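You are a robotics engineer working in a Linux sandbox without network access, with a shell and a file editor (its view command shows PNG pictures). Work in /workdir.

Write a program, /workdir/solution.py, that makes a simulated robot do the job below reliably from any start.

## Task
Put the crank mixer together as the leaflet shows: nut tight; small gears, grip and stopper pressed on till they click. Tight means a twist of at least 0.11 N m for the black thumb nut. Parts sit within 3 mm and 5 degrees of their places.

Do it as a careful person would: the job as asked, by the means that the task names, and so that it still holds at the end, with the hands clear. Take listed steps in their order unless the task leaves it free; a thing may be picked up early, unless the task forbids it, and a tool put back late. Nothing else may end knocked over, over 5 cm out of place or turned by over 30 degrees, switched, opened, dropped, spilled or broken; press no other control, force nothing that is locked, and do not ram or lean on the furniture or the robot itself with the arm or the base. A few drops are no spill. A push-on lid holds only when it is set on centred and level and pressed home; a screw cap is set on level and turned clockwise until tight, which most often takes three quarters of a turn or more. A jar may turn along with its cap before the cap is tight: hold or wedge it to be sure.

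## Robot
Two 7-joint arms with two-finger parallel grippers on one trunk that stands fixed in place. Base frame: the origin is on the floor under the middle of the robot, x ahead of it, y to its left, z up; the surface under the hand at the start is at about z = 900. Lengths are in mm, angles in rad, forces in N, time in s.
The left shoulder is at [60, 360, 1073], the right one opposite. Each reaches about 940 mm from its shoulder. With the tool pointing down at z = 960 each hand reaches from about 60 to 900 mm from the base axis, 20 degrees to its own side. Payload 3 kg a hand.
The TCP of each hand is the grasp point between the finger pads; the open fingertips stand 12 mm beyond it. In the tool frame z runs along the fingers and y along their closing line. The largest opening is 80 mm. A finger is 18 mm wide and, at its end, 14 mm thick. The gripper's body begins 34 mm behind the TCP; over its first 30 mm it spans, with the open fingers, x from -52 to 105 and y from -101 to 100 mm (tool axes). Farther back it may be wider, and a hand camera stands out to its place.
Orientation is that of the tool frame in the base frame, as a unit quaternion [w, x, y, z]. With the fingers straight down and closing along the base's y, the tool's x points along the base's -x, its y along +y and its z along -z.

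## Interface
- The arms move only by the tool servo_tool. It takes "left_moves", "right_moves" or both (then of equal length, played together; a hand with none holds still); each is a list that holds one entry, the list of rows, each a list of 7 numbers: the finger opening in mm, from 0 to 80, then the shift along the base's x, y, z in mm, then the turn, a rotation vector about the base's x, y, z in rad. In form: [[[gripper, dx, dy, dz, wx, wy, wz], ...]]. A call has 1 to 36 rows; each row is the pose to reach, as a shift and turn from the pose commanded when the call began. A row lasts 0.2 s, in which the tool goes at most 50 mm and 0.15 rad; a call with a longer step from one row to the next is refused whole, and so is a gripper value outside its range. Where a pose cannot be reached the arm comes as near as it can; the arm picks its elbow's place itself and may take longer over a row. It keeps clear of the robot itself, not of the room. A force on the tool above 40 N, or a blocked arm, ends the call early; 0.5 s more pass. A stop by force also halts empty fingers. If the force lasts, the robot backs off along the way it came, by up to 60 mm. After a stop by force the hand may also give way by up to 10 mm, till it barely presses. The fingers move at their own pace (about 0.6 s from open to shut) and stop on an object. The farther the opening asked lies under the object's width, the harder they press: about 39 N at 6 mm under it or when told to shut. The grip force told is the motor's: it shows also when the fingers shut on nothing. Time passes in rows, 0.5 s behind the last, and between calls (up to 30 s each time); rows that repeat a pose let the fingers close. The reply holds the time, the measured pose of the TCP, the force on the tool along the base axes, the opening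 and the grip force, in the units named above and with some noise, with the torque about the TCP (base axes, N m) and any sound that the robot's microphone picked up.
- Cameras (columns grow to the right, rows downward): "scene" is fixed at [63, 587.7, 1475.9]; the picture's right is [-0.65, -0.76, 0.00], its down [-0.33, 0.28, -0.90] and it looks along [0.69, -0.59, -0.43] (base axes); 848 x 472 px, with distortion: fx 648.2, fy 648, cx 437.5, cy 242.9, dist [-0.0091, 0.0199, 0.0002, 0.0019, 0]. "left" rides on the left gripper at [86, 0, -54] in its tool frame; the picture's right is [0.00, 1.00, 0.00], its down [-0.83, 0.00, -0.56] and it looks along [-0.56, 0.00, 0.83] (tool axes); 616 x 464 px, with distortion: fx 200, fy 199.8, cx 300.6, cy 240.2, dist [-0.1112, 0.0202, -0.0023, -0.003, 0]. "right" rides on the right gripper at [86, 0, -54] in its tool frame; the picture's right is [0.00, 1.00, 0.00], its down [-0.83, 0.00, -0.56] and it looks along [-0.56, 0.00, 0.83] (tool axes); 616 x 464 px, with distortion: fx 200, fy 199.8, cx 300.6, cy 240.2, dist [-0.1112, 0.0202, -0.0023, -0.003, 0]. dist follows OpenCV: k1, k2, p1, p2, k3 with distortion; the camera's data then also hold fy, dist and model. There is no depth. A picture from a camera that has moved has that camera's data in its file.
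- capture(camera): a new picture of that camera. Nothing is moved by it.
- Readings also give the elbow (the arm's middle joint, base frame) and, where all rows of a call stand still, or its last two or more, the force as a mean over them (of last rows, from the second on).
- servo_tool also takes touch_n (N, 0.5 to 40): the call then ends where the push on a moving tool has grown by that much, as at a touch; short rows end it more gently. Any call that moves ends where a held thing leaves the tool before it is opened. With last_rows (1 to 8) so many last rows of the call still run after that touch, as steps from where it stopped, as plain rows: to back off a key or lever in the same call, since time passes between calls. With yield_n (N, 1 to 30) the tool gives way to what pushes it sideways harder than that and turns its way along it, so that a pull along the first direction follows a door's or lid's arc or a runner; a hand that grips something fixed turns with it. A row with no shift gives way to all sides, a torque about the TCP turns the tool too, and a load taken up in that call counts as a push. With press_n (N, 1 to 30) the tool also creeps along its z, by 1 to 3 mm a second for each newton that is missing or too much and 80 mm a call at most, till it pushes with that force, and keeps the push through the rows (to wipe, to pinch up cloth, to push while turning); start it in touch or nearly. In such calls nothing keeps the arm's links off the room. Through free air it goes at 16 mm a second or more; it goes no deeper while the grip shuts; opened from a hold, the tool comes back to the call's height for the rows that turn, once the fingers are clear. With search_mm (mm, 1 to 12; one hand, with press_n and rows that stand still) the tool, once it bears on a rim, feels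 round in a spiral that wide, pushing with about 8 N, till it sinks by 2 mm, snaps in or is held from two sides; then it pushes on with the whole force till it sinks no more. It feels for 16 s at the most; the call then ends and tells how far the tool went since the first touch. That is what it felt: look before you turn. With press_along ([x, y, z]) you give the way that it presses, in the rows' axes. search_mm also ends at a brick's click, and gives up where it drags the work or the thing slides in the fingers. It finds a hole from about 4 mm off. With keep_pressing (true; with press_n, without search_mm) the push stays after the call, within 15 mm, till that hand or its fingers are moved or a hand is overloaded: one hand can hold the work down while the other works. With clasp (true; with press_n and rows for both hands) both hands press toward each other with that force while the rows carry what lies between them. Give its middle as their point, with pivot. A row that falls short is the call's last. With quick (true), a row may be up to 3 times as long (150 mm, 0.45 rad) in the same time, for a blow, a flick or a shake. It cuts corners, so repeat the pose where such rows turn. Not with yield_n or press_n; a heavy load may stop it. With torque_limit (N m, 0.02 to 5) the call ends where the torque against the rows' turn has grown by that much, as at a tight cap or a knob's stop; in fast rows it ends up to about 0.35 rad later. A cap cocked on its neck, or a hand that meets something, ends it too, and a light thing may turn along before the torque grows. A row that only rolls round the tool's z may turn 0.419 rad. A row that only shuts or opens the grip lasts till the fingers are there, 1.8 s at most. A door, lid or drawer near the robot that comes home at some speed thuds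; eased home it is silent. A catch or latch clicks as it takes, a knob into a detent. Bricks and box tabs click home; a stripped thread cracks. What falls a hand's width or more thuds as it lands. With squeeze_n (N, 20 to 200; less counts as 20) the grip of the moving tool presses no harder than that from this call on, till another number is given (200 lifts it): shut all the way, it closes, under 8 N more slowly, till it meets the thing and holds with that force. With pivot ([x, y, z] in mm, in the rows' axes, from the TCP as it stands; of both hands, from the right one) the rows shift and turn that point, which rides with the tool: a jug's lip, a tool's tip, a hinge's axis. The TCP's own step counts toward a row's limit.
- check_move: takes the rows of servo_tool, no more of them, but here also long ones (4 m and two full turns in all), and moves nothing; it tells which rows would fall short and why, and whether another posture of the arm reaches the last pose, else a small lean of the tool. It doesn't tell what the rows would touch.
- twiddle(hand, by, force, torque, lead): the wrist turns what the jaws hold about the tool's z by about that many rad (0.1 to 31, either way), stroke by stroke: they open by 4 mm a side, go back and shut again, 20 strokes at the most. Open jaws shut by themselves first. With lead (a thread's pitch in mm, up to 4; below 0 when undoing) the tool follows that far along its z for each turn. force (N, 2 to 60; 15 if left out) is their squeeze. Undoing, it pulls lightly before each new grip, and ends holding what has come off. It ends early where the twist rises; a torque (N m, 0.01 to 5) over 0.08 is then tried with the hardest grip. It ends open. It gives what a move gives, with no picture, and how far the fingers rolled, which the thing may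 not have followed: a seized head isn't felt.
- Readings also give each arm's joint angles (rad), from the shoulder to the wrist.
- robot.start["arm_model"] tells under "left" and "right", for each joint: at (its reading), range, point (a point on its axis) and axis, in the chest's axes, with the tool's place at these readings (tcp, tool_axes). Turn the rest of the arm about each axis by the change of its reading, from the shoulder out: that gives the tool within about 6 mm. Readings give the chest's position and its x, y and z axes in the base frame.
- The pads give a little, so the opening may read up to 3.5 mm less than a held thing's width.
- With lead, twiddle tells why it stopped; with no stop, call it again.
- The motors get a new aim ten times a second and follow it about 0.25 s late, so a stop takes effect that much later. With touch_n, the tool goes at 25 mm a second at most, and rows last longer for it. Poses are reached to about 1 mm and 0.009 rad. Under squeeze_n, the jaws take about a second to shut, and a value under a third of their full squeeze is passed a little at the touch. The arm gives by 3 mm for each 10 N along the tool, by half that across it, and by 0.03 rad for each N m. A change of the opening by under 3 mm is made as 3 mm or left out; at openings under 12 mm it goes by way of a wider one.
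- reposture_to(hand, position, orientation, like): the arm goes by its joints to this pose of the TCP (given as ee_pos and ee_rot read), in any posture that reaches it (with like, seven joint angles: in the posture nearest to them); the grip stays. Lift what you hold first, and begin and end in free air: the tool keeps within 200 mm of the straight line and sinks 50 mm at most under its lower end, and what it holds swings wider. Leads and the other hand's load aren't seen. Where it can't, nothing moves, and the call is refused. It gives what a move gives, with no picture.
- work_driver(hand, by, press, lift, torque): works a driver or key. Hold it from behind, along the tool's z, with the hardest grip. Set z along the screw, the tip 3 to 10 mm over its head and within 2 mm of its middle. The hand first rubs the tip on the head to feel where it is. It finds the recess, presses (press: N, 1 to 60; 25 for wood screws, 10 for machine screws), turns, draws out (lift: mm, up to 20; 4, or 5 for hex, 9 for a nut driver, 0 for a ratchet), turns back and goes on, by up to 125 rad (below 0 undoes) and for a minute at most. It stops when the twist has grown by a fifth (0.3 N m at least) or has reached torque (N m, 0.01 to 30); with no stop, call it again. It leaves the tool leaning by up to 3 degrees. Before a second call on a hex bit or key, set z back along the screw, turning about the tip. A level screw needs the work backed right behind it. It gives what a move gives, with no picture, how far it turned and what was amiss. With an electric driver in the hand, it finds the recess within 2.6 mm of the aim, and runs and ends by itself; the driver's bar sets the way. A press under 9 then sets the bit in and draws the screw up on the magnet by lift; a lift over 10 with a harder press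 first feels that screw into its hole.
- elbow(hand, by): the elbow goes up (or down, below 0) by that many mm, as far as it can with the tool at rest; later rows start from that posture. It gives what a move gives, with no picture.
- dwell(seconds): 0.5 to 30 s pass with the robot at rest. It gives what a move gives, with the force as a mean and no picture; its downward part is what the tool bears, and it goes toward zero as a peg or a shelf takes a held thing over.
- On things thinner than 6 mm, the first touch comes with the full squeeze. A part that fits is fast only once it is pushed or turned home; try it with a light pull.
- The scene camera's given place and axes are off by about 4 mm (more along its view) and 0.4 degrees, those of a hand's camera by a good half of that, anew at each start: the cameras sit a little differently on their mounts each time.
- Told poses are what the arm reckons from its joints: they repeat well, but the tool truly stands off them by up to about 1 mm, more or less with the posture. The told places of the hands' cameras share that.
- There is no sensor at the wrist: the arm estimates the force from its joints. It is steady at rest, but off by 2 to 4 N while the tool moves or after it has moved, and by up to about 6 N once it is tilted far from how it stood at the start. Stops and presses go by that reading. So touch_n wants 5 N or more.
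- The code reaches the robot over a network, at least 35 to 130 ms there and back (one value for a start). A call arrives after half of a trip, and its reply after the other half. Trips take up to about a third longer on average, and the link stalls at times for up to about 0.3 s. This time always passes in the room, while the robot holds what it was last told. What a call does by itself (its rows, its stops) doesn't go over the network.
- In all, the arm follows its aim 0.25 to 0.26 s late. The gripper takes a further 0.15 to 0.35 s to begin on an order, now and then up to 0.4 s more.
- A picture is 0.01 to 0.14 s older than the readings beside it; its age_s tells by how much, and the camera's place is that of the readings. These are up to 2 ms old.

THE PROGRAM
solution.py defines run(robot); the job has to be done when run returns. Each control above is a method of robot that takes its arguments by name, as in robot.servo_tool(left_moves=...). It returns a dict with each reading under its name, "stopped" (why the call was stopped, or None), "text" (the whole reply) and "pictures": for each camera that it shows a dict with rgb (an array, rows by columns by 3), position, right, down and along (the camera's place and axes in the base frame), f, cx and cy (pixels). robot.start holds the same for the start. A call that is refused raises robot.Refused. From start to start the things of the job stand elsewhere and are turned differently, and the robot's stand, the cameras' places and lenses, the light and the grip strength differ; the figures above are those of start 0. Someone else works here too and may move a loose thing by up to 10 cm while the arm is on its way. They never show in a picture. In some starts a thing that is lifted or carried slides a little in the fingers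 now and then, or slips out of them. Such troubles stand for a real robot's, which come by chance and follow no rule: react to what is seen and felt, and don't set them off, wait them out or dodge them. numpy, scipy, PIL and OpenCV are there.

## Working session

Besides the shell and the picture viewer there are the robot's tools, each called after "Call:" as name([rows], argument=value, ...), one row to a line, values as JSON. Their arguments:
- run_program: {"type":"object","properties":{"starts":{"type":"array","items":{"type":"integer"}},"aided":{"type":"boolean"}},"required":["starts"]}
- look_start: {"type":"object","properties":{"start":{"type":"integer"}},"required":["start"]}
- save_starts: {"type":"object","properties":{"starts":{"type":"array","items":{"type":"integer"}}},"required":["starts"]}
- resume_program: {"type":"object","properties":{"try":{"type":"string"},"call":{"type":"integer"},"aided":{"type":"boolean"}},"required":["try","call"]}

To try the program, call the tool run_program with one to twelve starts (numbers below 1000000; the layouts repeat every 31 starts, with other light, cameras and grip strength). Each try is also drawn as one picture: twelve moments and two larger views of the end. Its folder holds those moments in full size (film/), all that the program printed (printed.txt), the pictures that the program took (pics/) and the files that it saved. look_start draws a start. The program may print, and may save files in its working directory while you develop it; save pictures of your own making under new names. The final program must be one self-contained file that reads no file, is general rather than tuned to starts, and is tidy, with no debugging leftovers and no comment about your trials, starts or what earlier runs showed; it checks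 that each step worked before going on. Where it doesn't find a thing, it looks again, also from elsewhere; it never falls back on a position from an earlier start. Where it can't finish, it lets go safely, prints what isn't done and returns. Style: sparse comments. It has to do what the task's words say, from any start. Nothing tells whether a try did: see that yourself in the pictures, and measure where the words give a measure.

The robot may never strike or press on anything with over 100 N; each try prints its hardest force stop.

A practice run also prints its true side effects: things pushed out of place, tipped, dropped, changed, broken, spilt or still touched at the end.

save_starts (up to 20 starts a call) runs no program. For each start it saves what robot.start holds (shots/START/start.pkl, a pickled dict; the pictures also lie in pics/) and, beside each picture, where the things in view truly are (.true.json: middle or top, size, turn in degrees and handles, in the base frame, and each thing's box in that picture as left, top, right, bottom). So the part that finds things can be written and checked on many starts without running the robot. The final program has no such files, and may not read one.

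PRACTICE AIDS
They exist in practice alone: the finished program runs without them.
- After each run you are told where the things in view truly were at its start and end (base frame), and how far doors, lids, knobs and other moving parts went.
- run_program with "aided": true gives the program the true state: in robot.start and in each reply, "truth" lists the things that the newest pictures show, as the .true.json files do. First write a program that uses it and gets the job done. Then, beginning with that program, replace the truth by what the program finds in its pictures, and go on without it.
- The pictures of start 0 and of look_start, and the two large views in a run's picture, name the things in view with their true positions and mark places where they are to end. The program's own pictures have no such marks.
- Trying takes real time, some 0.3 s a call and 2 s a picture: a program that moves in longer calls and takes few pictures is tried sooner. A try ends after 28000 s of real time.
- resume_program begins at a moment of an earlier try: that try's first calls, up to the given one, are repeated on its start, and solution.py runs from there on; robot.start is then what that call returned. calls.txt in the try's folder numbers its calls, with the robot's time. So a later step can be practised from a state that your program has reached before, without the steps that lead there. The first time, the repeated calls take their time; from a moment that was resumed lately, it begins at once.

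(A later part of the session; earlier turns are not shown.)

```bash
cd /workdir && sed -n 1,460p src/d_job.py
```

```text
# ---------------------------------------------------------------- the job

TILTS = (0.0, 0.15, 0.3, -0.15, -0.3, -0.5, -0.7)
LEAN_OVER = -0.72  # the steepest tilt in which the fingers still reach the board
THREAD, LEAD, TIGHT = 7.5, 1.25, 0.11
SPAN = 738  # how far from its shoulder a hand works over the mixer
BETWEEN = np.array([0.635, -0.635, np.pi + 0.635, np.pi - 0.635])  # headings that fit between the lid's post and rails
LID_PLAY = np.radians(6)  # how far the beaters let the lid turn on the jar


class Part:
    """seat: its foot in the finished mixer. entry, release: heights of its foot just before it meets its pin or hole,
    and where it is let go. grip: the TCP's height over its foot. width: what the jaws then read.
    flank: for a part that can topple, the point and the width by which it is taken when it lies."""

    def __init__(self, shape, seat, entry, release, grip, width, across=False, clicks=False, flank=None):
        self.shape, self.seat, self.entry, self.release = shape, Pose(seat), entry, release
        self.grip, self.width, self.across, self.clicks, self.flank = grip, width, across, clicks, flank
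        self.pose = self.held = self.reference = self.taken = None
        self.fitted = self.done = self.upset = False

    @property
    def attitudes(self):
        if not (self.upset and self.flank):
            return {STANDING}
        further = {BEATER: [], PINION: [SLUMPED, INVERTED], STOPPER: [PROPPED, INVERTED]}
        return {STANDING, LYING, *further.get(self.shape, [INVERTED])}

    @property
    def gripped(self):
        return self.flank[1] if self.pose.lies else self.width

    @property
    def opening(self):
        return min(79.0, self.gripped + 20)


def leaflet():
    return [*(Part(BEATER, (0, y, 9), 43, 9, 76, 10.8, flank=((-16, 0, 32), 34)) for y in (-PIN_Y, PIN_Y)),
            Part(LID, (0, 0, 85), 114, 85, 40, 7.2),
            *(Part(PINION, (0, y, 97.5), 114, 104.5, 15, 15, clicks=True, flank=((0, 0, 11), 15))
              for y in (-PIN_Y, PIN_Y)),
            Part(WHEEL, (0, 0, 97), 145, 97, 30.5, 13),
            Part(COVER, (0, 0, 97), 145, 97, 15, 57.4, across=True),
            Part(CRANK, (0, 0, 114), 145, 114.5, 14, 23, across=True),
            Part(NUT, (0, 0, 127.5), 145, 127.5 + THREAD, 16, 21, flank=((0, 0, 10), 21)),
            Part(GRIP, (0, -THROW, 122), 145, 123.7, 29, 20.7, clicks=True, flank=((0, 0, 24), 20.7)),
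            Part(STOPPER, (FILLER_X, 0, 90), 104, 91, 23, 19.7, clicks=True, flank=((0, 0, 18), 19.7))]


class Job:
    def __init__(self, robot):
        self.robot = robot
        self.arms = [Arm(robot, 'left'), Arm(robot, 'right')]
        self.parts = leaflet()
        self.lid, self.cover, self.crank, self.nut, self.grip = (
            next(part for part in self.parts if part.shape is shape) for shape in (LID, COVER, CRANK, NUT, GRIP))
        self.board = self.active = self.load = None
        self.base = None  # the jar's foot, turned as the lid once that is on
        self.lid_turn = self.crank_turn = 0.0  # of the lid on the jar, and of the crank on the lid
        self.jar_yaw = 0.0  # as it stood before the nut was turned
        self.unscrewed = 0.0
        self.pegs = []
        self.unsure = False

    # ------------------------------------------------------------ what stands where

    def seat(self, part):
        swung = self.crank_turn if part in (self.crank, self.grip) else 0.0
        return self.base @ upright(0, 0, 0, swung) @ part.seat

    def things(self, *without):
        found = [(JAR, self.base)] if self.base and JAR not in without else []
        for part in self.parts:
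            pose = self.seat(part) if part.fitted else self.active.tool @ part.held if part.held else part.pose
            if pose and part not in without:
                found.append((part.shape, pose))
        return found

    def mixer(self):
        """The shape by which the mixer is best seen, its pose, and the things that may hide it."""
        fitted = [part for part in self.parts if part.fitted]
        if not self.lid.fitted:
            return JARS[len(fitted)], self.base, self.things(JAR, *fitted)
        fixed = [part for part in fitted if part.done and part.shape in (PINION, WHEEL, COVER, STOPPER)]
        shape = LID.joined([(RAILS, (0, 0, 0)), *((part.shape, part.seat.p - self.lid.seat.p) for part in fixed)])
        return shape, self.seat(self.lid), self.things(self.lid, *fixed)

    def obstacles(self, *without):
        things = self.things(self.load, *without) + [(PEG, peg) for peg in self.pegs]
        things += [(GLASS, self.base)] if self.base and JAR not in without else []
        return np.vstack([np.zeros((0, 3))] + [pose(shape.cloud) for shape, pose in things])

    def resting(self, shape, pose, tipped):
        return upright(*pose(shape.middle)[:2], self.board.top, pose.yaw) @ shape.resting(tipped)

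    def apart(self, shape, pose, others):
        return all(norm((pose(shape.middle) - place(other.middle))[:2]) > 0.7 * (shape.girth + other.girth)
                   for other, place in others)

    # ------------------------------------------------------------ looking

    def prepare(self):
        for arm in self.arms:
            arm.calibrate([])
        self.board = Board([arm.first_view for arm in self.arms])
        self.level_arms()
        views = []
        for arm in self.arms[::-1]:
            mine = self.overview(arm, 0)
            arm.calibrate(mine)
            views += mine
        self.survey(views)

    def level_arms(self):
        """Both hands touch the board till they agree on its height; from then on they reckon it alike."""
        felt = [np.inf, np.inf]
        for _ in range(6):
            higher = int(np.argmax(felt))
            felt[higher] = self.feel_board(self.arms[higher])
            if max(felt) < min(felt) + 3:
                self.board.top = felt[0]
                self.arms[1].bias, self.arms[1].trust = felt[0] - felt[1], 0
                return
        raise Trouble('the board is not felt where it is seen')

    def feel_board(self, arm):
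        """The height of a bare spot near a front corner."""
        board = self.board
        spots = board.spots(10, 30)
        corner = np.array([board.low[0], board.middle[1] + arm.side * (board.high[1] - board.middle[1])])
        room = np.array([norm(board.clutter - spot[:2]).min(initial=50) for spot in spots])
        spot = spots[np.argmin(norm(spots[:, :2] - corner) - 10 * room)]
        board.clutter = np.vstack([board.clutter, spot[:2]])
        stance = np.r_[spot + TIP * UP, 0, 0]
        self.use(arm)
        arm.opening = 0
        arm.go(raised(stance, 130), raised(stance, 62))
        felt = arm.tool.p[2] - TIP if arm.go(raised(stance, -15), touch_n=6) else np.inf
        trace(f'felt {felt:.1f}', arm)  # DEV
        arm.go(raised(stance, 130))
        return felt

    def overview(self, arm, round_):
        vantages = ([(-45, 280, 0), (-45, 90, 0)], [(0, 250, -0.9), (-20, 40, 0.9)], [(-110, 330, 0.5), (-110, 140, -0.4)])
        self.use(arm)
        arm.opening = 80
        views = []
        for dx, dy, heading in vantages[round_]:
            x, y = self.board.middle + (dx, arm.side * dy)
            self.travel(arm, np.array([x, y, self.board.top + 205, arm.side * heading, 0]))
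            views.append(arm.look())
        return views

    def survey(self, views=()):
        """Finds the mixer and the loose parts, looking from further places while something is missing."""
        views = list(views)
        for round_ in range(6):
            if round_ or not views:
                views = views[-8:] + [view for arm in self.arms for view in self.overview(arm, round_ % 3)]
            missing = self.take_stock(views)
            if not missing:
                return
        raise Missing('not found: ' + ', '.join(missing))

    def take_stock(self, views):
        loose = [part for part in self.parts if not part.fitted]
        for part in loose:
            part.pose = None
        found = self.search(self.mixer()[0], views, self.board.top + self.lid.fitted * self.lid.seat.p[2], [], {STANDING})
        if not found:
            return ['mixer jar']
        self.rebase(found[0])
        for shape in (LID, COVER, CRANK, WHEEL, GRIP, PINION, NUT, STOPPER, BEATER):
            wanted = [part for part in loose if part.shape is shape]
            if wanted:
                attitudes = set.union(*(part.attitudes for part in wanted))
                found = self.search(shape, views, self.board.top, self.things(), attitudes)
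                found = sorted(found[:len(wanted)], key=lambda pose: (pose.lies, norm(pose.p - self.base.p)))
                for part, pose in zip(wanted, found):
                    part.pose = pose
        if not self.pegs and all(part.pose for part in loose):
            self.pegs = [part.pose for part in loose if part.shape is BEATER]
        for part in loose:
            part.upset |= not part.pose
        return [part.shape.name for part in loose if not part.pose]

    def search(self, shape, views, z, others, attitudes):
        """The two likeliest places of a shape, by how well they suit several pictures."""
        rated = []
        for tipped in attitudes:
            if shape is BEATER:
                rated += [(quality(shape, pose, views, others) - (0.16 if pose.lies else 0.09), [], pose)
                          for pose in find_beaters(views, self.board, others, tipped == LYING)]
                continue
            for pose in (pose for view in views for pose in find_painted(shape, view, self.board, z, others, tipped)[:3]):
                near = sorted(views, key=lambda view: norm(view.eye - pose.p))[:3]
                scores = sorted(likeness(view, shape, pose, others) for view in near)
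                least = 0.6 if tipped and shape is PINION else 0.53 if tipped == INVERTED else 0.45
                rated.append((np.mean(scores[1:]) - least, near[:2], pose))
        chosen = []
        for score, near, pose in sorted(rated, key=lambda rating: -rating[0]):
            if score > 0 and len(chosen) < 2 and self.apart(shape, pose, others + [(shape, p) for p in chosen]):
                swing = max(0.1, shape.disc * shape.period / 2)
                chosen.append(settle(shape, pose, near, others, swing=swing) if near else pose)
        return chosen

    def rebase(self, pose):
        """Takes the jar's or the fitted lid's pose as the mixer's."""
        before = self.base or Pose()
        turned = wrap(pose.yaw - before.yaw, np.pi)
        self.base = upright(*pose.p[:2], self.board.top, before.yaw + turned)
        if self.lid.fitted and norm(self.base.p - before.p) < 15:
            self.lid_turn = np.clip(self.lid_turn + turned, -LID_PLAY, LID_PLAY)

    def track_mixer(self, view):
        """Updates the mixer's pose from a close picture; gives how far it was off."""
        before, (shape, pose, others) = self.base, self.mixer()
        near = scan(shape, [pose], lattice(around(24, 1.2), around(24, 1.2), [0]), [view], others)
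        pins_hidden = self.load and not self.lid.fitted and norm(near.p - pose.p) < 4
        pose = settle(shape, near, [view], others, swing=0 if pins_hidden else 0.15)
        if self.lid.fitted:
            turned = settle(shape, near, [view], others, swing=0.7)
            if quality(shape, turned, [view], others) > quality(shape, pose, [view], others) + 0.03:
                pose = turned
        note('track', shape, pose, view, others)  # DEV
        if quality(shape, pose, [view], others) < 0.22:
            others = self.things(JAR, *[part for part in self.parts if part.fitted])
            found = find_painted(shape, view, self.board, pose.p[2], others)
            pose = max([pose, *found], key=lambda pose: quality(shape, pose, [view], others))
            note('track again', shape, pose, view, others)  # DEV
            if quality(shape, pose, [view], others) < 0.17 or norm((pose.p - before.p)[:2]) > 130:
                raise Lost('the mixer is not where it was')
        self.rebase(pose)
        rim = circle(30, 0)
        return norm(self.base(rim) - before(rim)).max()

    def check_jar(self, view, reach):
        """For pictures that show only a part of the jar: makes sure that this is still in its place."""
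        others = self.things(JAR)
        if len(edges_in(view, JAR, self.base, others)[0]) > 60:
            pose = scan(JAR, [self.base], lattice(around(reach, 0.7), around(reach, 0.7), [0]), [view], others)
            note('check', JAR, pose, view, others)  # DEV
            if quality(JAR, pose, [view], others) < 0.14:
                raise Lost('the mixer is not where it was')

    def track_crank(self, view):
        """Updates where the crank's pin stands; gives the heading of the crank as a whole."""
        shape = CRANK_WITH_GRIP if self.grip.fitted else CRANK
        others = self.things(self.crank, self.grip if self.grip.fitted else None)
        pose = settle(shape, self.seat(self.crank), [view], others, reach=0.8, swing=0.7)
        note('crank', shape, pose, view, others)  # DEV
        if quality(shape, pose, [view], others) < 0.12:
            raise Trouble('the crank is not seen on the mixer')
        pin = self.base.inv()(pose((0, -THROW, 0)))
        self.crank_turn = np.arctan2(pin[0], -pin[1])
        return pose.yaw

    def track_part(self, part, view):
        """Updates a loose part's pose from a close picture; gives how far it was off."""
        shape, before, others = part.shape, part.pose, self.things(part)
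        if shape is BEATER:
            pose = settle(shape, before, [view], others, reach=4, swing=0.2 if before.lies else QUARTER / 2)
            seen = quality(shape, pose, [view], others) > 0.1
        else:
            steep = (view.eye - before.p)[2] > 0.87 * norm(view.eye - before.p)  # from above, both ends look alike
            flipped = {STANDING if before.tipped == INVERTED else INVERTED} if steep else set()
            found = [settle(shape, before, [view], others, reach=4)]
            if part.upset or evidence(view, shape, found[0], others) < 1:
                for tipped in part.attitudes - flipped:
                    found += find_painted(shape, view, self.board, self.board.top, others, tipped)
            scores = [evidence(view, shape, pose, others, 3) * self.apart(shape, pose, others) -
                      0.15 * (steep and pose.tipped != before.tipped) for pose in found]
            pose = found[np.argmax(scores)]
            seen = self.apart(shape, pose, others) and evidence(view, shape, pose, others) > 0.7
        if not seen:
            raise Lost('it is not where it was')
        part.pose, ends = pose, [(0, 0, 0), shape.height * UP]
        note('part', shape, part.pose, view, others)  # DEV
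        return norm(pose(ends) - before(ends)).max()

    def seen_in_hand(self, part, view, held, play=0):
        """The held part's pose in the tool's frame, and how well it fits. With play it may have swung and slid,
        and sit that far to a side."""
        shape, tool = part.shape, view.tool
        pads = tool.moved(tool.R @ (0, 0, 4))
        pose = tool @ held
        if play:
            spins = around(0.12, 0.04) if shape.period else [0]
            drops = np.arange(0, 8 if part.pose.tipped else shape.height - part.grip + TIP - 2, 7)
            poses = [pads @ Pose(R=turn((0, pitch, spin))) @ pads.inv() @ pose.moved(-drop * UP)
                     for pitch in around(0.36, 1.5 / shape.span) for spin in spins for drop in drops]
            pose = scan(shape, poses, lattice(around(play, 1), around(3, 1)) @ [tool.R[:, 0], UP], [view])
        spin = 0.02 if shape.period else 1e-4
        pose = refine(shape, pose, [view], (1, 0.3, 1, 1e-4, 0.05, spin) if play else (1, 0.3, 0.02, 1e-4, 1e-4, spin),
                      frame=pads)
        return tool.inv() @ pose, quality(shape, pose, [view])

    def keep_hold(self, part, view):
        """Keeps how the part looks in the fingers. If it didn't stand level, the picture alone tells how it is held."""
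        looked, fit = self.seen_in_hand(part, view, part.held)
        if fit < 0.22 or fit < 0.4 and part.shape.span > 30:
            askew, askew_fit = self.seen_in_hand(part, view, part.held, 3)
            if askew_fit > fit + 0.12:
                part.held, looked, fit = askew, askew, askew_fit
        part.reference = (part.held, looked, fit)

    def track_hold(self, part, view):
        """Follows the part if it slides in the fingers, by comparing with how it looked when it was gripped."""
        held, looked, fit = part.reference
        steady, steady_fit = self.seen_in_hand(part, view, looked)
        steady_fit -= 0.08 * max(0, norm(steady.p - looked.p) - 1)
        slid, slid_fit = self.seen_in_hand(part, view, looked, 1) if steady_fit < 0.72 * fit else (steady, 0)
        has_slid = slid_fit > steady_fit + 0.08
        part.held = (slid if has_slid else steady) @ looked.inv() @ held
        note_hold(part, view, fit, steady_fit, slid_fit, steady, slid, has_slid)  # DEV
        return has_slid

    # ------------------------------------------------------------ planning

    def rated(self, arm, stances, opening, cloud, least, rise, heading, reluctance=0.1):
        """Those of the stances that the arm can take and leave upward, with their costs, cheapest first."""
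        found = []
        for stance in stances:
            stance = arm.unwound(stance)
            if stance is None or not (arm.reaches(stance) and arm.reaches(raised(stance, rise))):
                continue
            body = tool_at(stance)(BODY.cloud)
            floor = np.where(body[:, 0] < self.board.low[0] - 8, COUNTER + 10, self.board.top + 2)
            room = min(clearance(stance, opening, cloud), (body[:, 2] - floor).min())
            overhang = body[:, 0].max() - self.board.high[0]
            if room >= least and overhang < 75:
                found.append((15 / min(room + 3, 15) + 4 * abs(stance[4]) + reluctance * abs(stance[3] - heading) +
                              max(0, overhang - 30) / 10 + max(0, arm.stretch(stance) - 690) / 20, stance))
        return sorted(found, key=lambda option: option[0])

    def best_stance(self, stances, opening, cloud, least, way=np.zeros(3)):
        """The arm and the stance in which to take hold of something and move it that way."""
        options = [(cost + 2 * (arm is not self.active), arm, stance) for arm in self.arms
                   for cost, stance in self.rated(arm, stances, opening, cloud, least, 12, arm.stance[3])]
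        for _, arm, stance in sorted(options, key=lambda option: option[0]):
            if self.rated(arm, [stance + np.r_[way, 0, 0]], opening, cloud, least, 12, 0):
                return arm, stance
        raise Trouble('no hand can get at it')

    def grasps(self, arm, part, pose, tilts, cloud):
        point = pose((0, 0, part.grip - TIP))
        headings = pose.yaw + np.array([QUARTER, -QUARTER]) if part.across else HEADINGS
        if part.shape is PINION:
            headings = np.r_[self.base.yaw + BETWEEN, HEADINGS]
        if pose.tipped:
            point = np.maximum(pose(part.flank[0]) - 9 * UP, (-np.inf, -np.inf, self.board.top + 1.3))
            headings = pose.yaw + np.arange(0, 6, QUARTER if part.shape is PINION else np.pi) if pose.lies else HEADINGS
        stances = [fingertips(point, heading, tilt) for heading in headings for tilt in tilts]
        return self.rated(arm, stances, part.opening, cloud, 2.5, 35 if part.shape is BEATER else 10, arm.stance[3])

    def leanings(self, arm, part, pose, cloud):
        """Grasps from which a tipped part can be turned up; over a lying one the hand leans from its top end."""
        return [(cost, stance) for cost, stance in self.grasps(arm, part, pose, [LEAN_OVER], cloud)
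                if not pose.lies or abs(wrap(stance[3] - pose.yaw)) < QUARTER / 2]

    def placings(self, arm, part, held, goal, cloud, rise, heading, least=0.8):
        """Ways to hold the part upright at the goal, turned as the goal where that shows."""
        headings, opening = heading + HEADINGS, part.gripped + 10
        if part.shape is PINION and goal.p[2] > self.seat(self.lid).p[2]:
            headings, opening = goal.yaw + BETWEEN, part.gripped
        elif part.shape.period:
            facing = (tool_at(carrying(held, goal.p, 0)) @ held).yaw
            headings = goal.yaw - facing + np.arange(0, 2 * np.pi - 0.1, part.shape.period)
        stances = [carrying(held, goal.p, h) for h in headings]
        return self.rated(arm, stances, opening, cloud, least, rise, heading, 3 if part.shape is BEATER else 1.5)

    def fittings(self, arm, part, held, cloud, heading, least=0.8):
        goal = self.seat(part).moved((part.release - part.seat.p[2]) * UP)
        return self.placings(arm, part, held, goal, cloud, self.clear_height(part) - part.release, heading, least)

    def clear_height(self, part):
        """The height over the board at which the part's foot passes over the mixer as it now is."""
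        tops = [other.seat.p[2] + other.shape.height for other in self.parts if other.fitted]
        return max(part.entry, max(tops + [GLASS.height]) + 7)

    def plan(self, part, pose):
        """The arm and the grasp with which a part standing at this pose can be fitted, or None."""
        if pose.tipped:
            return None
        before, part.pose = part.pose, pose
        cloud, best = self.obstacles(), (np.inf, None)
        part.pose = before
        for arm in self.arms:
            for cost, stance in self.grasps(arm, part, pose, TILTS[:1] if part.shape in (NUT, PINION) else TILTS, cloud):
                cost += 0.5 * (arm is not self.active)
                if cost > best[0] - 1:
                    break
                for more, _ in self.fittings(arm, part, tool_at(stance).inv() @ pose, cloud, stance[3])[:1]:
                    best = min(best, (cost + more, (arm, stance)), key=lambda option: option[0])
        return best[1]

    def open_spots(self, part):
        """Places with room for the part to stand, the nearest first. Standing it up is easiest at the front edge."""
        spots = self.board.spots(14, part.shape.radius + 12)
        for shape, pose in self.things(part) + [(PEG, peg) for peg in self.pegs]:
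            roomy = shape is JAR or pose.tipped or part.pose.tipped == INVERTED
            gap = shape.radius + part.shape.radius + (30 if roomy else 9)
            spots = spots[off_path(spots, pose.p, pose(shape.height * UP)) > gap]
        seat = self.seat(part).p
        handy = np.array([any(norm((np.array([spot, seat]) - arm.shoulder)[:, :2]).max() < SPAN + 8 for arm in self.arms)
                          for spot in spots])
        cost = norm(spots - part.pose.p) + 300 * ~handy + 3 * bool(part.pose.tipped) * spots[:, 0]
        return [upright(*spot, part.pose.yaw) for spot in spots[np.argsort(cost)][:90]]

    def free_stance(self, arm, part, held):
        """A stance for standing the part on an open spot from where it can be fitted, or None."""
        cloud = self.obstacles(part)
        for pose in self.open_spots(part):
            options = self.placings(arm, part, held, pose, cloud, 12, arm.stance[3])
            if options and self.plan(part, pose):
                return options[0][1]
        return None

    # ------------------------------------------------------------ moving

    def use(self, arm):
        if self.active not in (None, arm):
            self.park(self.active)
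        self.active = arm
        if arm.wandered:
            self.park(arm)
            trace(f'wandered {np.array(arm.joints)}', arm)  # DEV
            arm.raise_elbow()
            trace(f'raised {np.array(arm.joints)}', arm)  # DEV

    def park(self, arm):
        self.travel(arm, np.array([470, 370 * arm.side, COUNTER + 300, -0.3 * arm.side, 0]))

    def travel(self, arm, goal, descend=True):
        """Up, across over everything in between, and down to the goal. A load gets room to slide in the fingers."""
        start, cloud = arm.stance, self.obstacles()
        carried = [BODY.corners, FINGER.corners] + ([self.load.held(self.load.shape.corners)] if self.load else [])
        hang = max(stance[2] - tool_at(stance)(np.vstack(carried))[:, 2].min() for stance in (start, goal))
        highest = cloud[off_path(cloud, start, goal) < 135, 2].max(initial=self.board.top + 40)
        level = highest + hang + (22 if self.load else 9)
        up, over = (raised(stance, max(0, level - stance[2])) for stance in (start, goal))
        arm.go(up, over, goal) if descend else arm.go(up, over)

    def close_on(self, arm, stance, width):
        """Lowers the open fingers round something and shuts them."""
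        if arm.go(stance, touch_n=10) and arm.tool.p[2] > stance[2] + 2:
            raise Lost('the fingers met something on their way down')
        arm.shut_on(width)

    def let_go(self, arm, opening, rise=30):
        arm.ease()
        arm.jaws(opening)
        if self.load:
            self.load.held, self.load = None, None
        arm.go(raised(arm.stance, rise))

    def pick(self, arm, part, stance):
```

```bash
cd /workdir && sed -n 460,920p src/d_job.py
```

```text
    def pick(self, arm, part, stance):
        self.use(arm)
        arm.opening = part.opening
        lift = max(part.shape.height + 30 - part.grip, 25)
        self.travel(arm, raised(stance, lift), descend=False)
        for below in (0, 12):
            before, view = part.pose, arm.look()
            if not below:
                self.check_jar(view, 3)
            if self.track_part(part, view) > 8:
                raise Trouble('it has been moved')
            stance[:2] = (part.pose @ before.inv())(stance[:3])[:2]
            stance[3] += wrap(part.pose.yaw - before.yaw, np.pi) * (part.across or before.lies)
            arm.go(raised(stance, lift - below))
        self.close_on(arm, stance, part.gripped)

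        # The fingers centre the part, and square it if it has flat sides.
        held = arm.tool.inv() @ part.pose
        level = tool_at(np.r_[0, 0, 0, stance[3:]])
        yaw = stance[3] + QUARTER + np.pi * round((part.pose.yaw - stance[3] - QUARTER) / np.pi)
        part.held = Pose(held.p * (1, 0, 1), level.R.T @ (turn(UP * yaw) if part.shape is COVER else part.pose.R))
        self.load, part.taken, arm.holding, arm.clicked = part, stance, True, False
        self.keep_hold(part, arm.look())

    def put_down(self, arm, part, stance):
        def aim():
            if goal.tipped or part.shape is PINION:
                return stance
            return carrying(part.held, np.r_[goal.p[:2], self.board.top], stance[3])

        goal = tool_at(stance) @ part.reference[0]
        self.travel(arm, raised(aim(), 30))
        self.track_hold(part, arm.look())
        stance = aim()
        arm.go(raised(stance, 27))
        if not self.lower(arm, stance) and part.shape is BEATER:
            raise Trouble('it does not come to rest')
        pose = arm.tool @ part.held
        part.pose = self.resting(part.shape, pose, goal.tipped)
        self.let_go(arm, arm.width + 12, pose(part.shape.corners)[:, 2].max() + 32 - stance[2])
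        if goal.tipped:
            self.track_part(part, arm.look())

    def lower(self, arm, stance, within=4.5, onto=True):
        """Lowers the load till it rests, feeling for the hole if it is held up; says whether it arrived."""
        stance = stance.copy()
        for force in (7, 11, 12):
            if force == 12:
                arm.press(8, search_mm=3)
                stance[:2] = arm.tool.p[:2]
            arm.go(raised(stance, -8 * onto), touch_n=force)
            trace('lower', arm, arm.tool.p[2] - stance[2])  # DEV
            if arm.tool.p[2] - stance[2] < within:
                return True
        return False

    def bring_over(self, arm, part):
        """Carries the part to just above its seat, and gives the stance in which it is let go."""
        def aim():
            options = self.fittings(arm, part, part.held, self.obstacles(), arm.stance[3], -1)
            if not options:
                raise Trouble('there is no way to its seat with this hold')
            return options[0][1]

        clear, entry = self.clear_height(part) - part.release, part.entry - part.release
        for _ in range(4):
            self.travel(arm, raised(aim(), clear), descend=False)
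            if self.check_aim(arm, part) > 8:
                continue
            if arm.stance[2] - aim()[2] > entry + 12:
                arm.go(raised(aim(), clear), raised(aim(), entry))
                if self.check_aim(arm, part) > 4:
                    continue
            stance = aim()
            arm.go(raised(stance, entry))
            return stance
        raise Lost('the mixer does not stay in place')

    def check_aim(self, arm, part):
        view = arm.look()
        if self.track_hold(part, view) and part.shape in (NUT, PINION):
            raise Trouble('it has slid in the fingers')
        if part is self.lid:
            self.check_jar(view, 1.4)
            return 0
        moved = self.track_mixer(view)
        if part is self.grip:
            self.track_crank(view)
        return moved

    def clear_way(self, part):
        """Rearranges things till the part can be fitted, and gives the plan. Each remedy says whether it did anything."""
        for _ in range(8):
            plan = self.plan(part, part.pose)
            if plan:
                return plan
            if not any(remedy(part) for remedy in (self.shift, self.lay_ready, self.make_room, self.place_jar)):
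                break
        raise Lost('no hand can bring it to its seat')

    def fit(self, part):
        if not self.lid.fitted:
            self.place_jar()
        arm, stance = self.clear_way(part)
        trace(f'plan {part.shape.name} {stance.round(2)}', arm)  # DEV
        self.pick(arm, part, stance)
        for _ in range(2):
            stance = self.bring_over(arm, part)
            note_aim(part, self.seat(part), arm)  # DEV
            if self.lower(arm, stance, min(4.5, (part.entry - part.release) / 4), onto=part.shape is not PINION):
                break
            arm.go(raised(arm.stance, 12))
        else:
            raise Lost('it does not go onto its seat')
        part.fitted = True
        if part is self.nut:
            self.base = upright(*(arm.tool @ part.held).p[:2], self.board.top, self.base.yaw)
            self.jar_yaw = self.base.yaw - self.lid_turn
            self.unscrewed = 2 * np.pi * THREAD / LEAD + 0.15
            self.screw(arm)
        else:
            self.let_go(arm, part.width + (6 if part.shape is PINION else 10), part.shape.height + 22 - part.grip + TIP)

    def shift(self, part):
        """Moves a part to a spot from where it can be fitted. A tipped one is also turned up by a quarter turn."""
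        if part.across:
            return self.drag_part(part)
        pose, cloud = part.pose, self.obstacles()
        for arm in sorted(self.arms, key=lambda arm: norm(arm.shoulder - pose.p)):
            holds = self.leanings(arm, part, pose, cloud) if pose.tipped else self.grasps(arm, part, pose, TILTS, cloud)
            for _, stance in holds[:2]:
                as_lying = upright(*stance[:4]) @ Pose((-16, 0, 0), turn((0, QUARTER, 0)))
                start = as_lying if pose.tipped == INVERTED else self.resting(part.shape, pose, pose.tipped)
                goal = self.free_stance(arm, part, tool_at(stance).inv() @ start)
                if goal is not None:
                    self.pick(arm, part, stance)
                    self.put_down(arm, part, goal)
                    return True
        return False

    def lay_ready(self, part):
        """Lays a tipped part where and how a hand can lean over it."""
        shape, start, cloud = part.shape, part.pose, self.obstacles(part)
        if not start.tipped:
            return False
        holds = [(arm, stance) for arm in self.arms for _, stance in self.grasps(arm, part, start, TILTS, cloud)[:4]]
        spots = self.board.spots(25, shape.span + 15)
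        for spot in spots[np.argsort(norm(spots - start.p) + spots[:, 0])]:
            for heading in QUARTER * np.array([0, 0.5, -0.5, 1, -1]):
                goal, *askew = (upright(*spot, heading + a) @ shape.resting(start.tipped) for a in (0, 0.12, -0.12))
                if off_path(cloud, goal.p, goal(shape.height * UP)).min() < shape.radius + 8:
                    continue
                move = goal @ self.resting(shape, start, start.tipped).inv()
                for arm, stance in holds:
                    laid = np.r_[move(stance[:3]), stance[3] + move.yaw, stance[4]]
                    options = self.rated(arm, [laid], part.opening, cloud, 2.5, 30, 0)
                    if options and all(self.leanings(arm, part, pose, cloud) for pose in askew):
                        self.pick(arm, part, stance)
                        self.put_down(arm, part, options[0][1])
                        return True
        return False

    def make_room(self, part):
        """Moves aside a loose part that stands too close to a tipped one."""
        loose = [other for other in self.parts if other is not part and not other.fitted and other.shape is not BEATER]
        return part.pose.tipped and any(self.shift(other) for other in loose if
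                                        norm((other.pose.p - part.pose(part.flank[0]))[:2]) < other.shape.radius + 35)

    def drag_part(self, part):
        """Slides a flat part along under the fingertips."""
        start, cloud = part.pose, self.obstacles(part)
        room = min(part.shape.radius + 2, norm((cloud - start.p)[:, :2]).min() - 1)
        goal = next((pose for pose in self.open_spots(part)
                     if off_path(cloud, start.p, pose.p).min() > room and self.plan(part, pose)), None)
        if not goal:
            return False
        tops = [(x, y, 17) for x, y in ((0, 30), (0, -30), (-17, 0))] if part is self.cover else [(0, -22, 8)]
        stances = [fingertips(start(top), heading, tilt) for top in tops for heading in HEADINGS for tilt in (*TILTS, 0.45)]
        arm, stance = self.best_stance(stances, 0, cloud, 3, goal.p - start.p)
        self.use(arm)
        arm.opening = 0
        self.travel(arm, raised(stance, 60))
        if self.track_part(part, arm.look()) > 8:
            raise Trouble('it has been moved')
        stance[:3] += part.pose.p - start.p
        arm.go(raised(stance, 22))
        arm.go(raised(stance, -4), touch_n=6)
        arm.press(6, way=goal.p - part.pose.p)
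        trace('dragged', arm, arm.tool.p[2] - stance[2])  # DEV
        arm.go(raised(arm.stance, 60))
        part.pose = goal
        self.track_part(part, arm.look())
        return True

    def place_jar(self, blocked=None):
        """Slides the mixer to where both hands work over it and have room beside it, if it doesn't stand so."""
        for drags in range(3):
            here = self.base.p
            spots = np.vstack([here, self.board.spots(4, JAR.radius + 10)])
            cost = norm(spots - here)
            for arm in self.arms:
                cost += 40 * np.maximum(0, norm((spots - arm.shoulder)[:, :2]) - SPAN)
                cost += 3 * np.maximum(0, norm((spots - arm.shoulder)[:, :2]) + 14 * (arm.side > 0) - SPAN)
            for part in self.parts:
                if not part.fitted and part.pose.lies:
                    cost += 12 * np.maximum(0, 185 - norm(spots - part.pose(part.flank[0])))
                elif not part.fitted and part.shape is not BEATER:
                    cost += (15 if part is blocked else 4) * np.maximum(0, 128 - norm(spots - part.pose.p))
            cloud = self.obstacles(JAR, *[part for part in self.parts if part.fitted])
            room = np.minimum(JAR.radius + 2, norm((cloud - here)[:, :2]) - 0.5)
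            best = next(i for i in np.argsort(cost) if (off_path(cloud, here, spots[i]) > room).all())
            if cost[0] - cost[best] < 100:
                return drags > 0
            self.drag_jar(spots[best])
        return True

    def drag_jar(self, goal):
        """By its rim or, once the lid is on, by the top of the lid's post."""
        if self.lid.fitted:
            top = self.nut if self.nut.fitted else self.lid
            width, stances = top.width, [fingertips(self.base((0, 0, 130)), h, tilt) for h in HEADINGS for tilt in TILTS[:3]]
        else:
            width, stances = 3.2, [fingertips(self.base.p + turn(UP * a) @ (58.5, 0, 70), a + side)
                                   for a in HEADINGS for side in (QUARTER, -QUARTER)]
        cloud = self.obstacles(JAR, *[part for part in self.parts if part.fitted and part.shape not in (BEATER, GRIP)])
        arm, stance = self.best_stance(stances, 34, cloud, 4, goal - self.base.p)
        self.use(arm)
        arm.opening = 34
        self.travel(arm, raised(stance, 45), descend=False)
        before = self.base.p
        if self.track_mixer(arm.look()) > 8:
            return
        stance[:3] += self.base.p - before
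        arm.go(raised(stance, 28))
        self.close_on(arm, stance, width)
        arm.go(stance + np.r_[goal - self.base.p, 0, 0], touch_n=15)
        self.base = self.base.moved((arm.tool.p - stance[:3]) * (1, 1, 0))
        self.let_go(arm, 34, 45)
        self.track_mixer(arm.look())

    def surround_nut(self, arm):
        """Opens the fingers, winds the wrist back and sets them round the nut."""
        arm.ease()
        arm.jaws(34)
        heading = arm.bearing(self.base.p) + arm.roll_range[1]
        height = self.nut.seat.p[2] + self.nut.grip + 1.5 + self.unscrewed * LEAD / (2 * np.pi)
        if norm(arm.tool.p - self.base((0, 0, height))) > 10:
            self.travel(arm, np.r_[self.base((0, 0, height + 20)), heading, 0])
        arm.roll(heading - arm.stance[3])
        arm.go(np.r_[self.base((0, 0, height)), heading, 0])

    def screw(self, arm):
        """One stroke of the wrist down the nut's thread."""
        stroke = min(self.unscrewed, arm.stance[3] - arm.bearing(self.base.p) - arm.roll_range[0])
        arm.roll(-stroke, press_n=4)
        self.unscrewed -= stroke
        trace(f'stroke {self.unscrewed:.1f}', arm, arm.tool.p[2] - self.board.top)  # DEV

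    def tighten(self):
        """Screws the nut down, then turns on till the wrist feels the twist. Bearing down keeps the jar from turning."""
        arm = self.active
        for _ in range(24):
            self.surround_nut(arm)
            if self.unscrewed > 0:
                arm.shut_on(self.nut.width)
                self.screw(arm)
                continue
            start = arm.stance
            idle = arm.mean_twist()
            arm.go(start)
            arm.shut_on(self.nut.width)
            twist = arm.mean_twist(press_n=7) - idle
            trace(f'twist {twist:.3f} idle {idle:.3f}', arm, arm.tool.p[2] - self.board.top)  # DEV
            if twist >= TIGHT:
                return self.let_go(arm, 34)
            self.unscrewed = 1.5 * (twist < TIGHT / 2)
        raise Trouble('it does not come tight')

    def press_home(self, part):
        """Presses on the part's top with the shut fingers till it clicks."""
        arm = self.active
        top = self.seat(part)((0, 0, part.shape.height + TIP))
        stances = [np.r_[top, heading, 0] for heading in arm.stance[3] + HEADINGS]
        cloud = self.obstacles()
        options = self.rated(arm, stances, 0, cloud[norm((cloud - top)[:, :2]) > 12], 0.5, 10, arm.stance[3])
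        if not options:
            raise Trouble('there is no room to press it')
        stance = options[0][1]
        arm.jaws(0)
        self.travel(arm, raised(stance, 12)) if abs(stance[3] - arm.stance[3]) > 0.1 else arm.go(raised(stance, 12))
        arm.go(raised(stance, -4), touch_n=6)
        trace('top', arm, arm.tool.p[2] - stance[2])  # DEV
        proud = arm.tool.p[2] - stance[2]
        felt = proud > -1.2
        if felt and proud < 8:
            for force in (20, 30):
                if not arm.clicked:
                    arm.press(force)
                    trace(f'press {force}', arm, arm.tool.p[2] - stance[2])  # DEV
            if not arm.clicked:
                arm.go(raised(arm.stance, -8), touch_n=6)
        arm.go(raised(stance, 25))
        if not (felt or arm.clicked):
            part.fitted = False
            raise Lost('it is not felt on its seat')
        if not arm.clicked:
            raise Trouble('it did not click')

    def seen_fitted(self, part, view):
        """The part's pose on its seat, None if it isn't there."""
        self.track_mixer(view)
        if part is self.crank:
            self.track_crank(view)
        shape, others = part.shape, self.things(part)
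        pose = settle(shape, self.seat(part), [view], others, reach=2, swing=QUARTER / 2 if shape is BEATER else 0.1)
        fit = quality(shape, pose, [view], others)
        note(f'fitted {fit + (shape is not BEATER and likeness(view, shape, pose)):.2f}', shape, pose, view, others)  # DEV
        seen = fit > 0.14 if shape is BEATER else fit + likeness(view, shape, pose) > 0.45
        return pose if seen and norm(pose.p - self.seat(part).p) < 6 else None

    def finish(self, part):
        if part is self.nut:
            self.tighten()
        pose = self.seen_fitted(part, self.active.look()) or self.seen_fitted(part, self.look_from(QUARTER / 2))
        if not pose:
            part.fitted = False
            raise Lost('it is not on its seat')
        askew = wrap(pose.yaw - self.base.yaw, QUARTER)
        if part.shape is BEATER and abs(askew) > 0.06:
            axis = self.seat(part).p
            stances = [fingertips(axis + (part.grip - TIP) * UP, heading, tilt) for heading in HEADINGS for tilt in TILTS]
            self.nudge(part, stances, axis, -askew)
            raise Trouble('it sat askew')
        if part.clicks:
            self.press_home(part)
        part.done = True

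    def assemble(self, part):
        if not part.fitted:
            self.fit(part)
        self.finish(part)

    def look_from(self, heading):
        """A picture of the mixer from aslant above, which also shows the near edge of the jar's foot."""
        arm = self.active
        arm.opening = 79
        self.travel(arm, np.r_[self.base.p + turn(UP * heading) @ (-40, 0, 190), heading, 0])
        return arm.look()

    def inspect(self):
        """Measures from two sides how the lid and the crank are turned; gives the way from the lid's axis to the jar's."""
        offsets, yaws = [], []
        for heading in sorted((-QUARTER / 2, QUARTER / 2), key=lambda heading: abs(heading - self.active.stance[3])):
            view = self.look_from(heading)
            self.track_mixer(view)
            yaws.append((self.base.yaw, self.track_crank(view)))
            others = self.things(JAR)
            jar = settle(FOOT, self.base, [view], others)
            note('foot', JAR, jar, view, others)  # DEV
            if quality(FOOT, jar, [view], others) > 0.3:
                offsets.append((jar.p - self.base.p) * (1, 1, 0))
        lid, crank = np.mean(np.unwrap(yaws, axis=0), 0)
        self.rebase(upright(*self.base.p, lid))
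        self.crank_turn = wrap(crank - lid)
        if self.lid_turn < -0.7 * LID_PLAY:
            self.lid_turn = -LID_PLAY
        return np.mean(offsets or [np.zeros(3)], 0)

    def nudge(self, part, stances, axis, by, shift=0.0):
        """Grips a fitted part in one of the stances, turns it about an upright axis and shifts it."""
        arm, stance = self.best_stance(stances, part.opening, self.obstacles(), 1.5)
        self.use(arm)
        arm.opening = part.opening
        self.travel(arm, raised(stance, 22))
        self.close_on(arm, stance, part.width)
        arm.go(*[np.r_[axis + turn(UP * by * k) @ (stance[:3] - axis) + shift * k, stance[3] + by * k, stance[4]]
                 for k in (1 / 3, 2 / 3, 1)], touch_n=15)
        self.let_go(arm, part.width + 12, 35)

    def square_up(self):
        """Turning the nut drags the crank round, the lid through its play, and at times the jar: all are set straight."""
        for attempt, (angle, distance) in enumerate(np.linspace((0.025, 1.0), (0.043, 2.5), 7)):
            offset = self.inspect()
            spun = wrap(self.base.yaw - self.lid_turn - self.jar_yaw)
            swing = self.grip.fitted * (self.crank_turn + self.lid_turn / 2)
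            trace(f'square jar {np.degrees(spun):.1f} lid {np.degrees(self.lid_turn):.1f} crank {np.degrees(self.crank_turn):.1f} offset {offset}', self.active)  # DEV
            stances = [np.r_[self.base((0, y, 116)), self.base.yaw + side, 0]
                       for y in (0, 12, 25) for side in (QUARTER, -QUARTER)]
            if abs(spun) > 0.35:
                self.nudge(self.cover, stances, self.base.p, -0.6 * np.sign(spun))
            elif self.grip.fitted and not attempt and abs(self.lid_turn) > 0.6 * LID_PLAY:
                # After a knock the jar may have turned too. Only at the end of its play is the lid's turn known.
                self.nudge(self.cover, stances, self.base.p, -2 * LID_PLAY)
            elif abs(self.lid_turn) > angle or norm(offset) > distance:
                self.nudge(self.cover, stances, self.base.p, -self.lid_turn, offset)
            elif abs(swing) > angle:
                stances = [np.r_[self.seat(self.grip)((0, 0, self.grip.grip)), heading, 0] for heading in HEADINGS]
                self.nudge(self.grip, stances, self.base.p, -swing)
            else:
                return
        if self.grip.fitted:
            raise Trouble('the lid and the crank do not stay straight')

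    def recover(self):
        """Frees the hand after a step that failed, and looks afresh where something is not as it was."""
        arm, part = self.active, self.load
        if part and arm.holding and not part.fitted:
            stance = None if part.shape is BEATER else self.free_stance(arm, part, part.held)
            self.put_down(arm, part, part.taken if stance is None else stance)
        elif part:
            # Lost right over its seat, a part has most likely dropped into place; this is checked next.
            in_place = part is not self.nut and norm((arm.tool.p - self.seat(part).p)[:2]) < 4
            part.fitted |= in_place
            for twin in self.parts:
                twin.upset |= twin.shape is part.shape
            self.unsure |= not in_place
            self.let_go(arm, part.opening)
        if self.unsure:
            self.survey()
            self.unsure = False

    def persist(self, name, tries, step, *arguments):
        for _ in range(tries):
            try:
                self.recover()
                return step(*arguments)
            except Trouble as trouble:
                print(f'{name}: {trouble}')
                self.unsure |= isinstance(trouble, Lost)
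        raise Trouble(f'gave up on the {name}')

    def carry_out(self):
        self.prepare()
        for part in self.parts:
            self.persist(part.shape.name, 12, self.assemble, part)
            if part in (self.nut, self.parts[-1]):
                self.persist('alignment', 3, self.square_up)

    def withdraw(self):
        """Sets down whatever is still held, and takes the hand away."""
        arm = self.active
        try:
            if self.load:
                if arm.holding:
                    arm.go(raised(arm.stance, self.board.top - arm.stance[2]), touch_n=7)
                self.let_go(arm, self.load.opening)
            if arm:
                self.park(arm)
        except Trouble as trouble:
            print(f'The hand is not clear: {trouble}')


def run(robot):
    job = Job(robot)
    try:
        job.carry_out()
        print('The mixer is assembled.')
    except (Trouble, Missing, robot.Refused) as trouble:
        left = ', '.join(part.shape.name for part in job.parts if not part.done)
        print(f'Stopped: {trouble}. Not fitted: {left or "none"}')
    job.withdraw()
```

```bash
cd /workdir && diff -u src_045/a_geometry.py src/a_geometry.py; diff -u src_045/b_vision.py src/b_vision.py; diff -u src_045/c_motion.py src/c_motion.py; diff -u src_045/d_job.py src/d_job.py; cat /tmp/t7.py; ls runs | tail -30
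```

```text
--- src_045/a_geometry.py	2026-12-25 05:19:29.160294025 +0000
+++ src/a_geometry.py	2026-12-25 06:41:00.686033364 +0000
@@ -10,7 +10,7 @@
 UP = np.array([0.0, 0.0, 1.0])
 HEADINGS = np.arange(24) * np.pi / 12
 STANDING, LYING, INVERTED = range(3)
-SLUMPED = 7 / 6  # in quarter turns: a small gear that lies on its teeth and its hub
+PROPPED, SLUMPED = 0.72, 1.17  # in quarter turns: a stopper on its plug and its rim, a small gear on its teeth and its hub
 COUNTER = 900.0
 
 
--- src_045/b_vision.py	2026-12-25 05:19:29.160973695 +0000
+++ src/b_vision.py	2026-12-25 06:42:07.726486775 +0000
@@ -267,7 +267,7 @@
     rows, columns = np.nonzero(paint)
     paint[rows, columns] = board.holds(view.hit(np.c_[columns, rows], height), -10)
     _, _, stats, centres = cv2.connectedComponentsWithStats(paint.astype(np.uint8))
-    swing = np.pi if rest.lies and shape is PINION else max(0.15, shape.disc * shape.period / 2)
+    swing = np.pi if rest.lies and shape is not GRIP else max(0.15, shape.disc * shape.period / 2)
     found = []
     for area, centre in zip(stats[1:, 4], centres[1:]):
         poses = [upright(*view.hit(centre, height)[:2], z, a) @ rest for a in turns]
--- src_045/d_job.py	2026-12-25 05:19:29.160812105 +0000
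+++ src/d_job.py	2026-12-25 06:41:00.687607245 +0000
@@ -25,7 +25,8 @@
     def attitudes(self):
         if not (self.upset and self.flank):
             return {STANDING}
-        return {STANDING, LYING} | {BEATER: set(), PINION: {SLUMPED, INVERTED}}.get(self.shape, {INVERTED})
+        further = {BEATER: [], PINION: [SLUMPED, INVERTED], STOPPER: [PROPPED, INVERTED]}
+        return {STANDING, LYING, *further.get(self.shape, [INVERTED])}
 
     @property
     def gripped(self):
@@ -44,7 +45,7 @@
             Part(WHEEL, (0, 0, 97), 145, 97, 30.5, 13),
             Part(COVER, (0, 0, 97), 145, 97, 15, 57.4, across=True),
             Part(CRANK, (0, 0, 114), 145, 114.5, 14, 23, across=True),
-            Part(NUT, (0, 0, 127.5), 145, 127.5 + THREAD, 16, 21),
+            Part(NUT, (0, 0, 127.5), 145, 127.5 + THREAD, 16, 21, flank=((0, 0, 10), 21)),
             Part(GRIP, (0, -THROW, 122), 145, 123.7, 29, 20.7, clicks=True, flank=((0, 0, 24), 20.7)),
             Part(STOPPER, (FILLER_X, 0, 90), 104, 91, 23, 19.7, clicks=True, flank=((0, 0, 18), 19.7))]
 
@@ -400,7 +401,8 @@
         """Places with room for the part to stand, the nearest first. Standing it up is easiest at the front edge."""
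         spots = self.board.spots(14, part.shape.radius + 12)
         for shape, pose in self.things(part) + [(PEG, peg) for peg in self.pegs]:
-            gap = shape.radius + part.shape.radius + (30 if shape is JAR or part.pose.tipped == INVERTED else 9)
+            roomy = shape is JAR or pose.tipped or part.pose.tipped == INVERTED
+            gap = shape.radius + part.shape.radius + (30 if roomy else 9)
             spots = spots[off_path(spots, pose.p, pose(shape.height * UP)) > gap]
         seat = self.seat(part).p
         handy = np.array([any(norm((np.array([spot, seat]) - arm.shoulder)[:, :2]).max() < SPAN + 8 for arm in self.arms)
@@ -545,15 +547,20 @@
             self.track_crank(view)
         return moved
 
+    def clear_way(self, part):
+        """Rearranges things till the part can be fitted, and gives the plan. Each remedy says whether it did anything."""
+        for _ in range(8):
+            plan = self.plan(part, part.pose)
+            if plan:
+                return plan
+            if not any(remedy(part) for remedy in (self.shift, self.lay_ready, self.make_room, self.place_jar)):
+                break
+        raise Lost('no hand can bring it to its seat')
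+
     def fit(self, part):
         if not self.lid.fitted:
             self.place_jar()
-        remedies = [self.shift, self.lay_ready, self.shift] * bool(part.pose.tipped) + [self.shift, self.place_jar]
-        while not (plan := self.plan(part, part.pose)):
-            if not remedies:
-                raise Lost('no hand can bring it to its seat')
-            remedies.pop(0)(part)
-        arm, stance = plan
+        arm, stance = self.clear_way(part)
         trace(f'plan {part.shape.name} {stance.round(2)}', arm)  # DEV
         self.pick(arm, part, stance)
         for _ in range(2):
@@ -586,13 +593,15 @@
                 goal = self.free_stance(arm, part, tool_at(stance).inv() @ start)
                 if goal is not None:
                     self.pick(arm, part, stance)
-                    return self.put_down(arm, part, goal)
+                    self.put_down(arm, part, goal)
+                    return True
+        return False
 
     def lay_ready(self, part):
         """Lays a tipped part where and how a hand can lean over it."""
         shape, start, cloud = part.shape, part.pose, self.obstacles(part)
         if not start.tipped:
-            return
+            return False
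         holds = [(arm, stance) for arm in self.arms for _, stance in self.grasps(arm, part, start, TILTS, cloud)[:4]]
         spots = self.board.spots(25, shape.span + 15)
         for spot in spots[np.argsort(norm(spots - start.p) + spots[:, 0])]:
@@ -606,7 +615,15 @@
                     options = self.rated(arm, [laid], part.opening, cloud, 2.5, 30, 0)
                     if options and all(self.leanings(arm, part, pose, cloud) for pose in askew):
                         self.pick(arm, part, stance)
-                        return self.put_down(arm, part, options[0][1])
+                        self.put_down(arm, part, options[0][1])
+                        return True
+        return False
+
+    def make_room(self, part):
+        """Moves aside a loose part that stands too close to a tipped one."""
+        loose = [other for other in self.parts if other is not part and not other.fitted and other.shape is not BEATER]
+        return part.pose.tipped and any(self.shift(other) for other in loose if
+                                        norm((other.pose.p - part.pose(part.flank[0]))[:2]) < other.shape.radius + 35)
 
     def drag_part(self, part):
         """Slides a flat part along under the fingertips."""
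@@ -615,7 +632,7 @@
         goal = next((pose for pose in self.open_spots(part)
                      if off_path(cloud, start.p, pose.p).min() > room and self.plan(part, pose)), None)
         if not goal:
-            return
+            return False
         tops = [(x, y, 17) for x, y in ((0, 30), (0, -30), (-17, 0))] if part is self.cover else [(0, -22, 8)]
         stances = [fingertips(start(top), heading, tilt) for top in tops for heading in HEADINGS for tilt in (*TILTS, 0.45)]
         arm, stance = self.best_stance(stances, 0, cloud, 3, goal.p - start.p)
@@ -632,10 +649,11 @@
         arm.go(raised(arm.stance, 60))
         part.pose = goal
         self.track_part(part, arm.look())
+        return True
 
     def place_jar(self, blocked=None):
         """Slides the mixer to where both hands work over it and have room beside it, if it doesn't stand so."""
-        for _ in range(3):
+        for drags in range(3):
             here = self.base.p
             spots = np.vstack([here, self.board.spots(4, JAR.radius + 10)])
             cost = norm(spots - here)
@@ -648,11 +666,12 @@
                 elif not part.fitted and part.shape is not BEATER:
                     cost += (15 if part is blocked else 4) * np.maximum(0, 128 - norm(spots - part.pose.p))
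             cloud = self.obstacles(JAR, *[part for part in self.parts if part.fitted])
-            free = (i for i in np.argsort(cost) if not i or off_path(cloud, here, spots[i]).min() > JAR.radius + 2)
-            best = next(free)
+            room = np.minimum(JAR.radius + 2, norm((cloud - here)[:, :2]) - 0.5)
+            best = next(i for i in np.argsort(cost) if (off_path(cloud, here, spots[i]) > room).all())
             if cost[0] - cost[best] < 100:
-                return
+                return drags > 0
             self.drag_jar(spots[best])
+        return True
 
     def drag_jar(self, goal):
         """By its rim or, once the lid is on, by the top of the lid's post."""
@@ -819,7 +838,7 @@
 
     def square_up(self):
         """Turning the nut drags the crank round, the lid through its play, and at times the jar: all are set straight."""
-        for angle, distance in np.linspace((0.025, 1.0), (0.043, 2.5), 7):
+        for attempt, (angle, distance) in enumerate(np.linspace((0.025, 1.0), (0.043, 2.5), 7)):
             offset = self.inspect()
             spun = wrap(self.base.yaw - self.lid_turn - self.jar_yaw)
             swing = self.grip.fitted * (self.crank_turn + self.lid_turn / 2)
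@@ -828,6 +847,9 @@
                        for y in (0, 12, 25) for side in (QUARTER, -QUARTER)]
             if abs(spun) > 0.35:
                 self.nudge(self.cover, stances, self.base.p, -0.6 * np.sign(spun))
+            elif self.grip.fitted and not attempt and abs(self.lid_turn) > 0.6 * LID_PLAY:
+                # After a knock the jar may have turned too. Only at the end of its play is the lid's turn known.
+                self.nudge(self.cover, stances, self.base.p, -2 * LID_PLAY)
             elif abs(self.lid_turn) > angle or norm(offset) > distance:
                 self.nudge(self.cover, stances, self.base.p, -self.lid_turn, offset)
             elif abs(swing) > angle:
exec(open('/workdir/dev/t.py').read())
exec(open('/workdir/dev/feas.py').read())
import os
def test(run,name,shape):
    L=open(f'runs/{run}/log.txt').read()
    for n in sorted({int(m) for m in re.findall(r'#(\d+) part '+name,L)})[:9]:
        v=rv(run,n); t=[t for t in v.truth if NAMES.get(t['name']) is shape]
        P=[p for s,p in v.things if s is shape][0]; top=v.rep['top']; b=FB((P.p[0],P.p[1])); b.top=top
        others=[(s,p) for s,p in v.things if s is not shape]; out=[];ys=[]
        for a in (0,0.72,0.85,1,2):
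            f=[p for p in find_painted(shape,v,b,top,others,a) if norm(p.p-P.p)<40]
            out.append(max([evidence(v,shape,p,others,3) for p in f],default=0))
            if 0<a<2 and f: ys.append(int(np.degrees(max(f,key=lambda p:evidence(v,shape,p,others,3)).yaw)))
        print(run,n,'true',t[0].get('tilt') if t else '?',np.round(out,2),ys,t[0]['yaw'] if t else '','steep' if (v.eye-P.p)[2]>0.87*norm(v.eye-P.p) else '')
for r in ('047_start189','047_start193','047_start183','041_start171'): test(r,'stopper',STOPPER)
040_start162
040_start165
040_start166
040_start168
040_start169
040_start170
041_start171
042_start171
043_start171
044_start171
045_start183
045_start184
045_start185
045_start186
045_start187
045_start188
045_start189
045_start190
045_start191
045_start192
045_start193
045_start194
046_start183
046_start186
046_start189
046_start191
047_start183
047_start186
047_start189
047_start193
```

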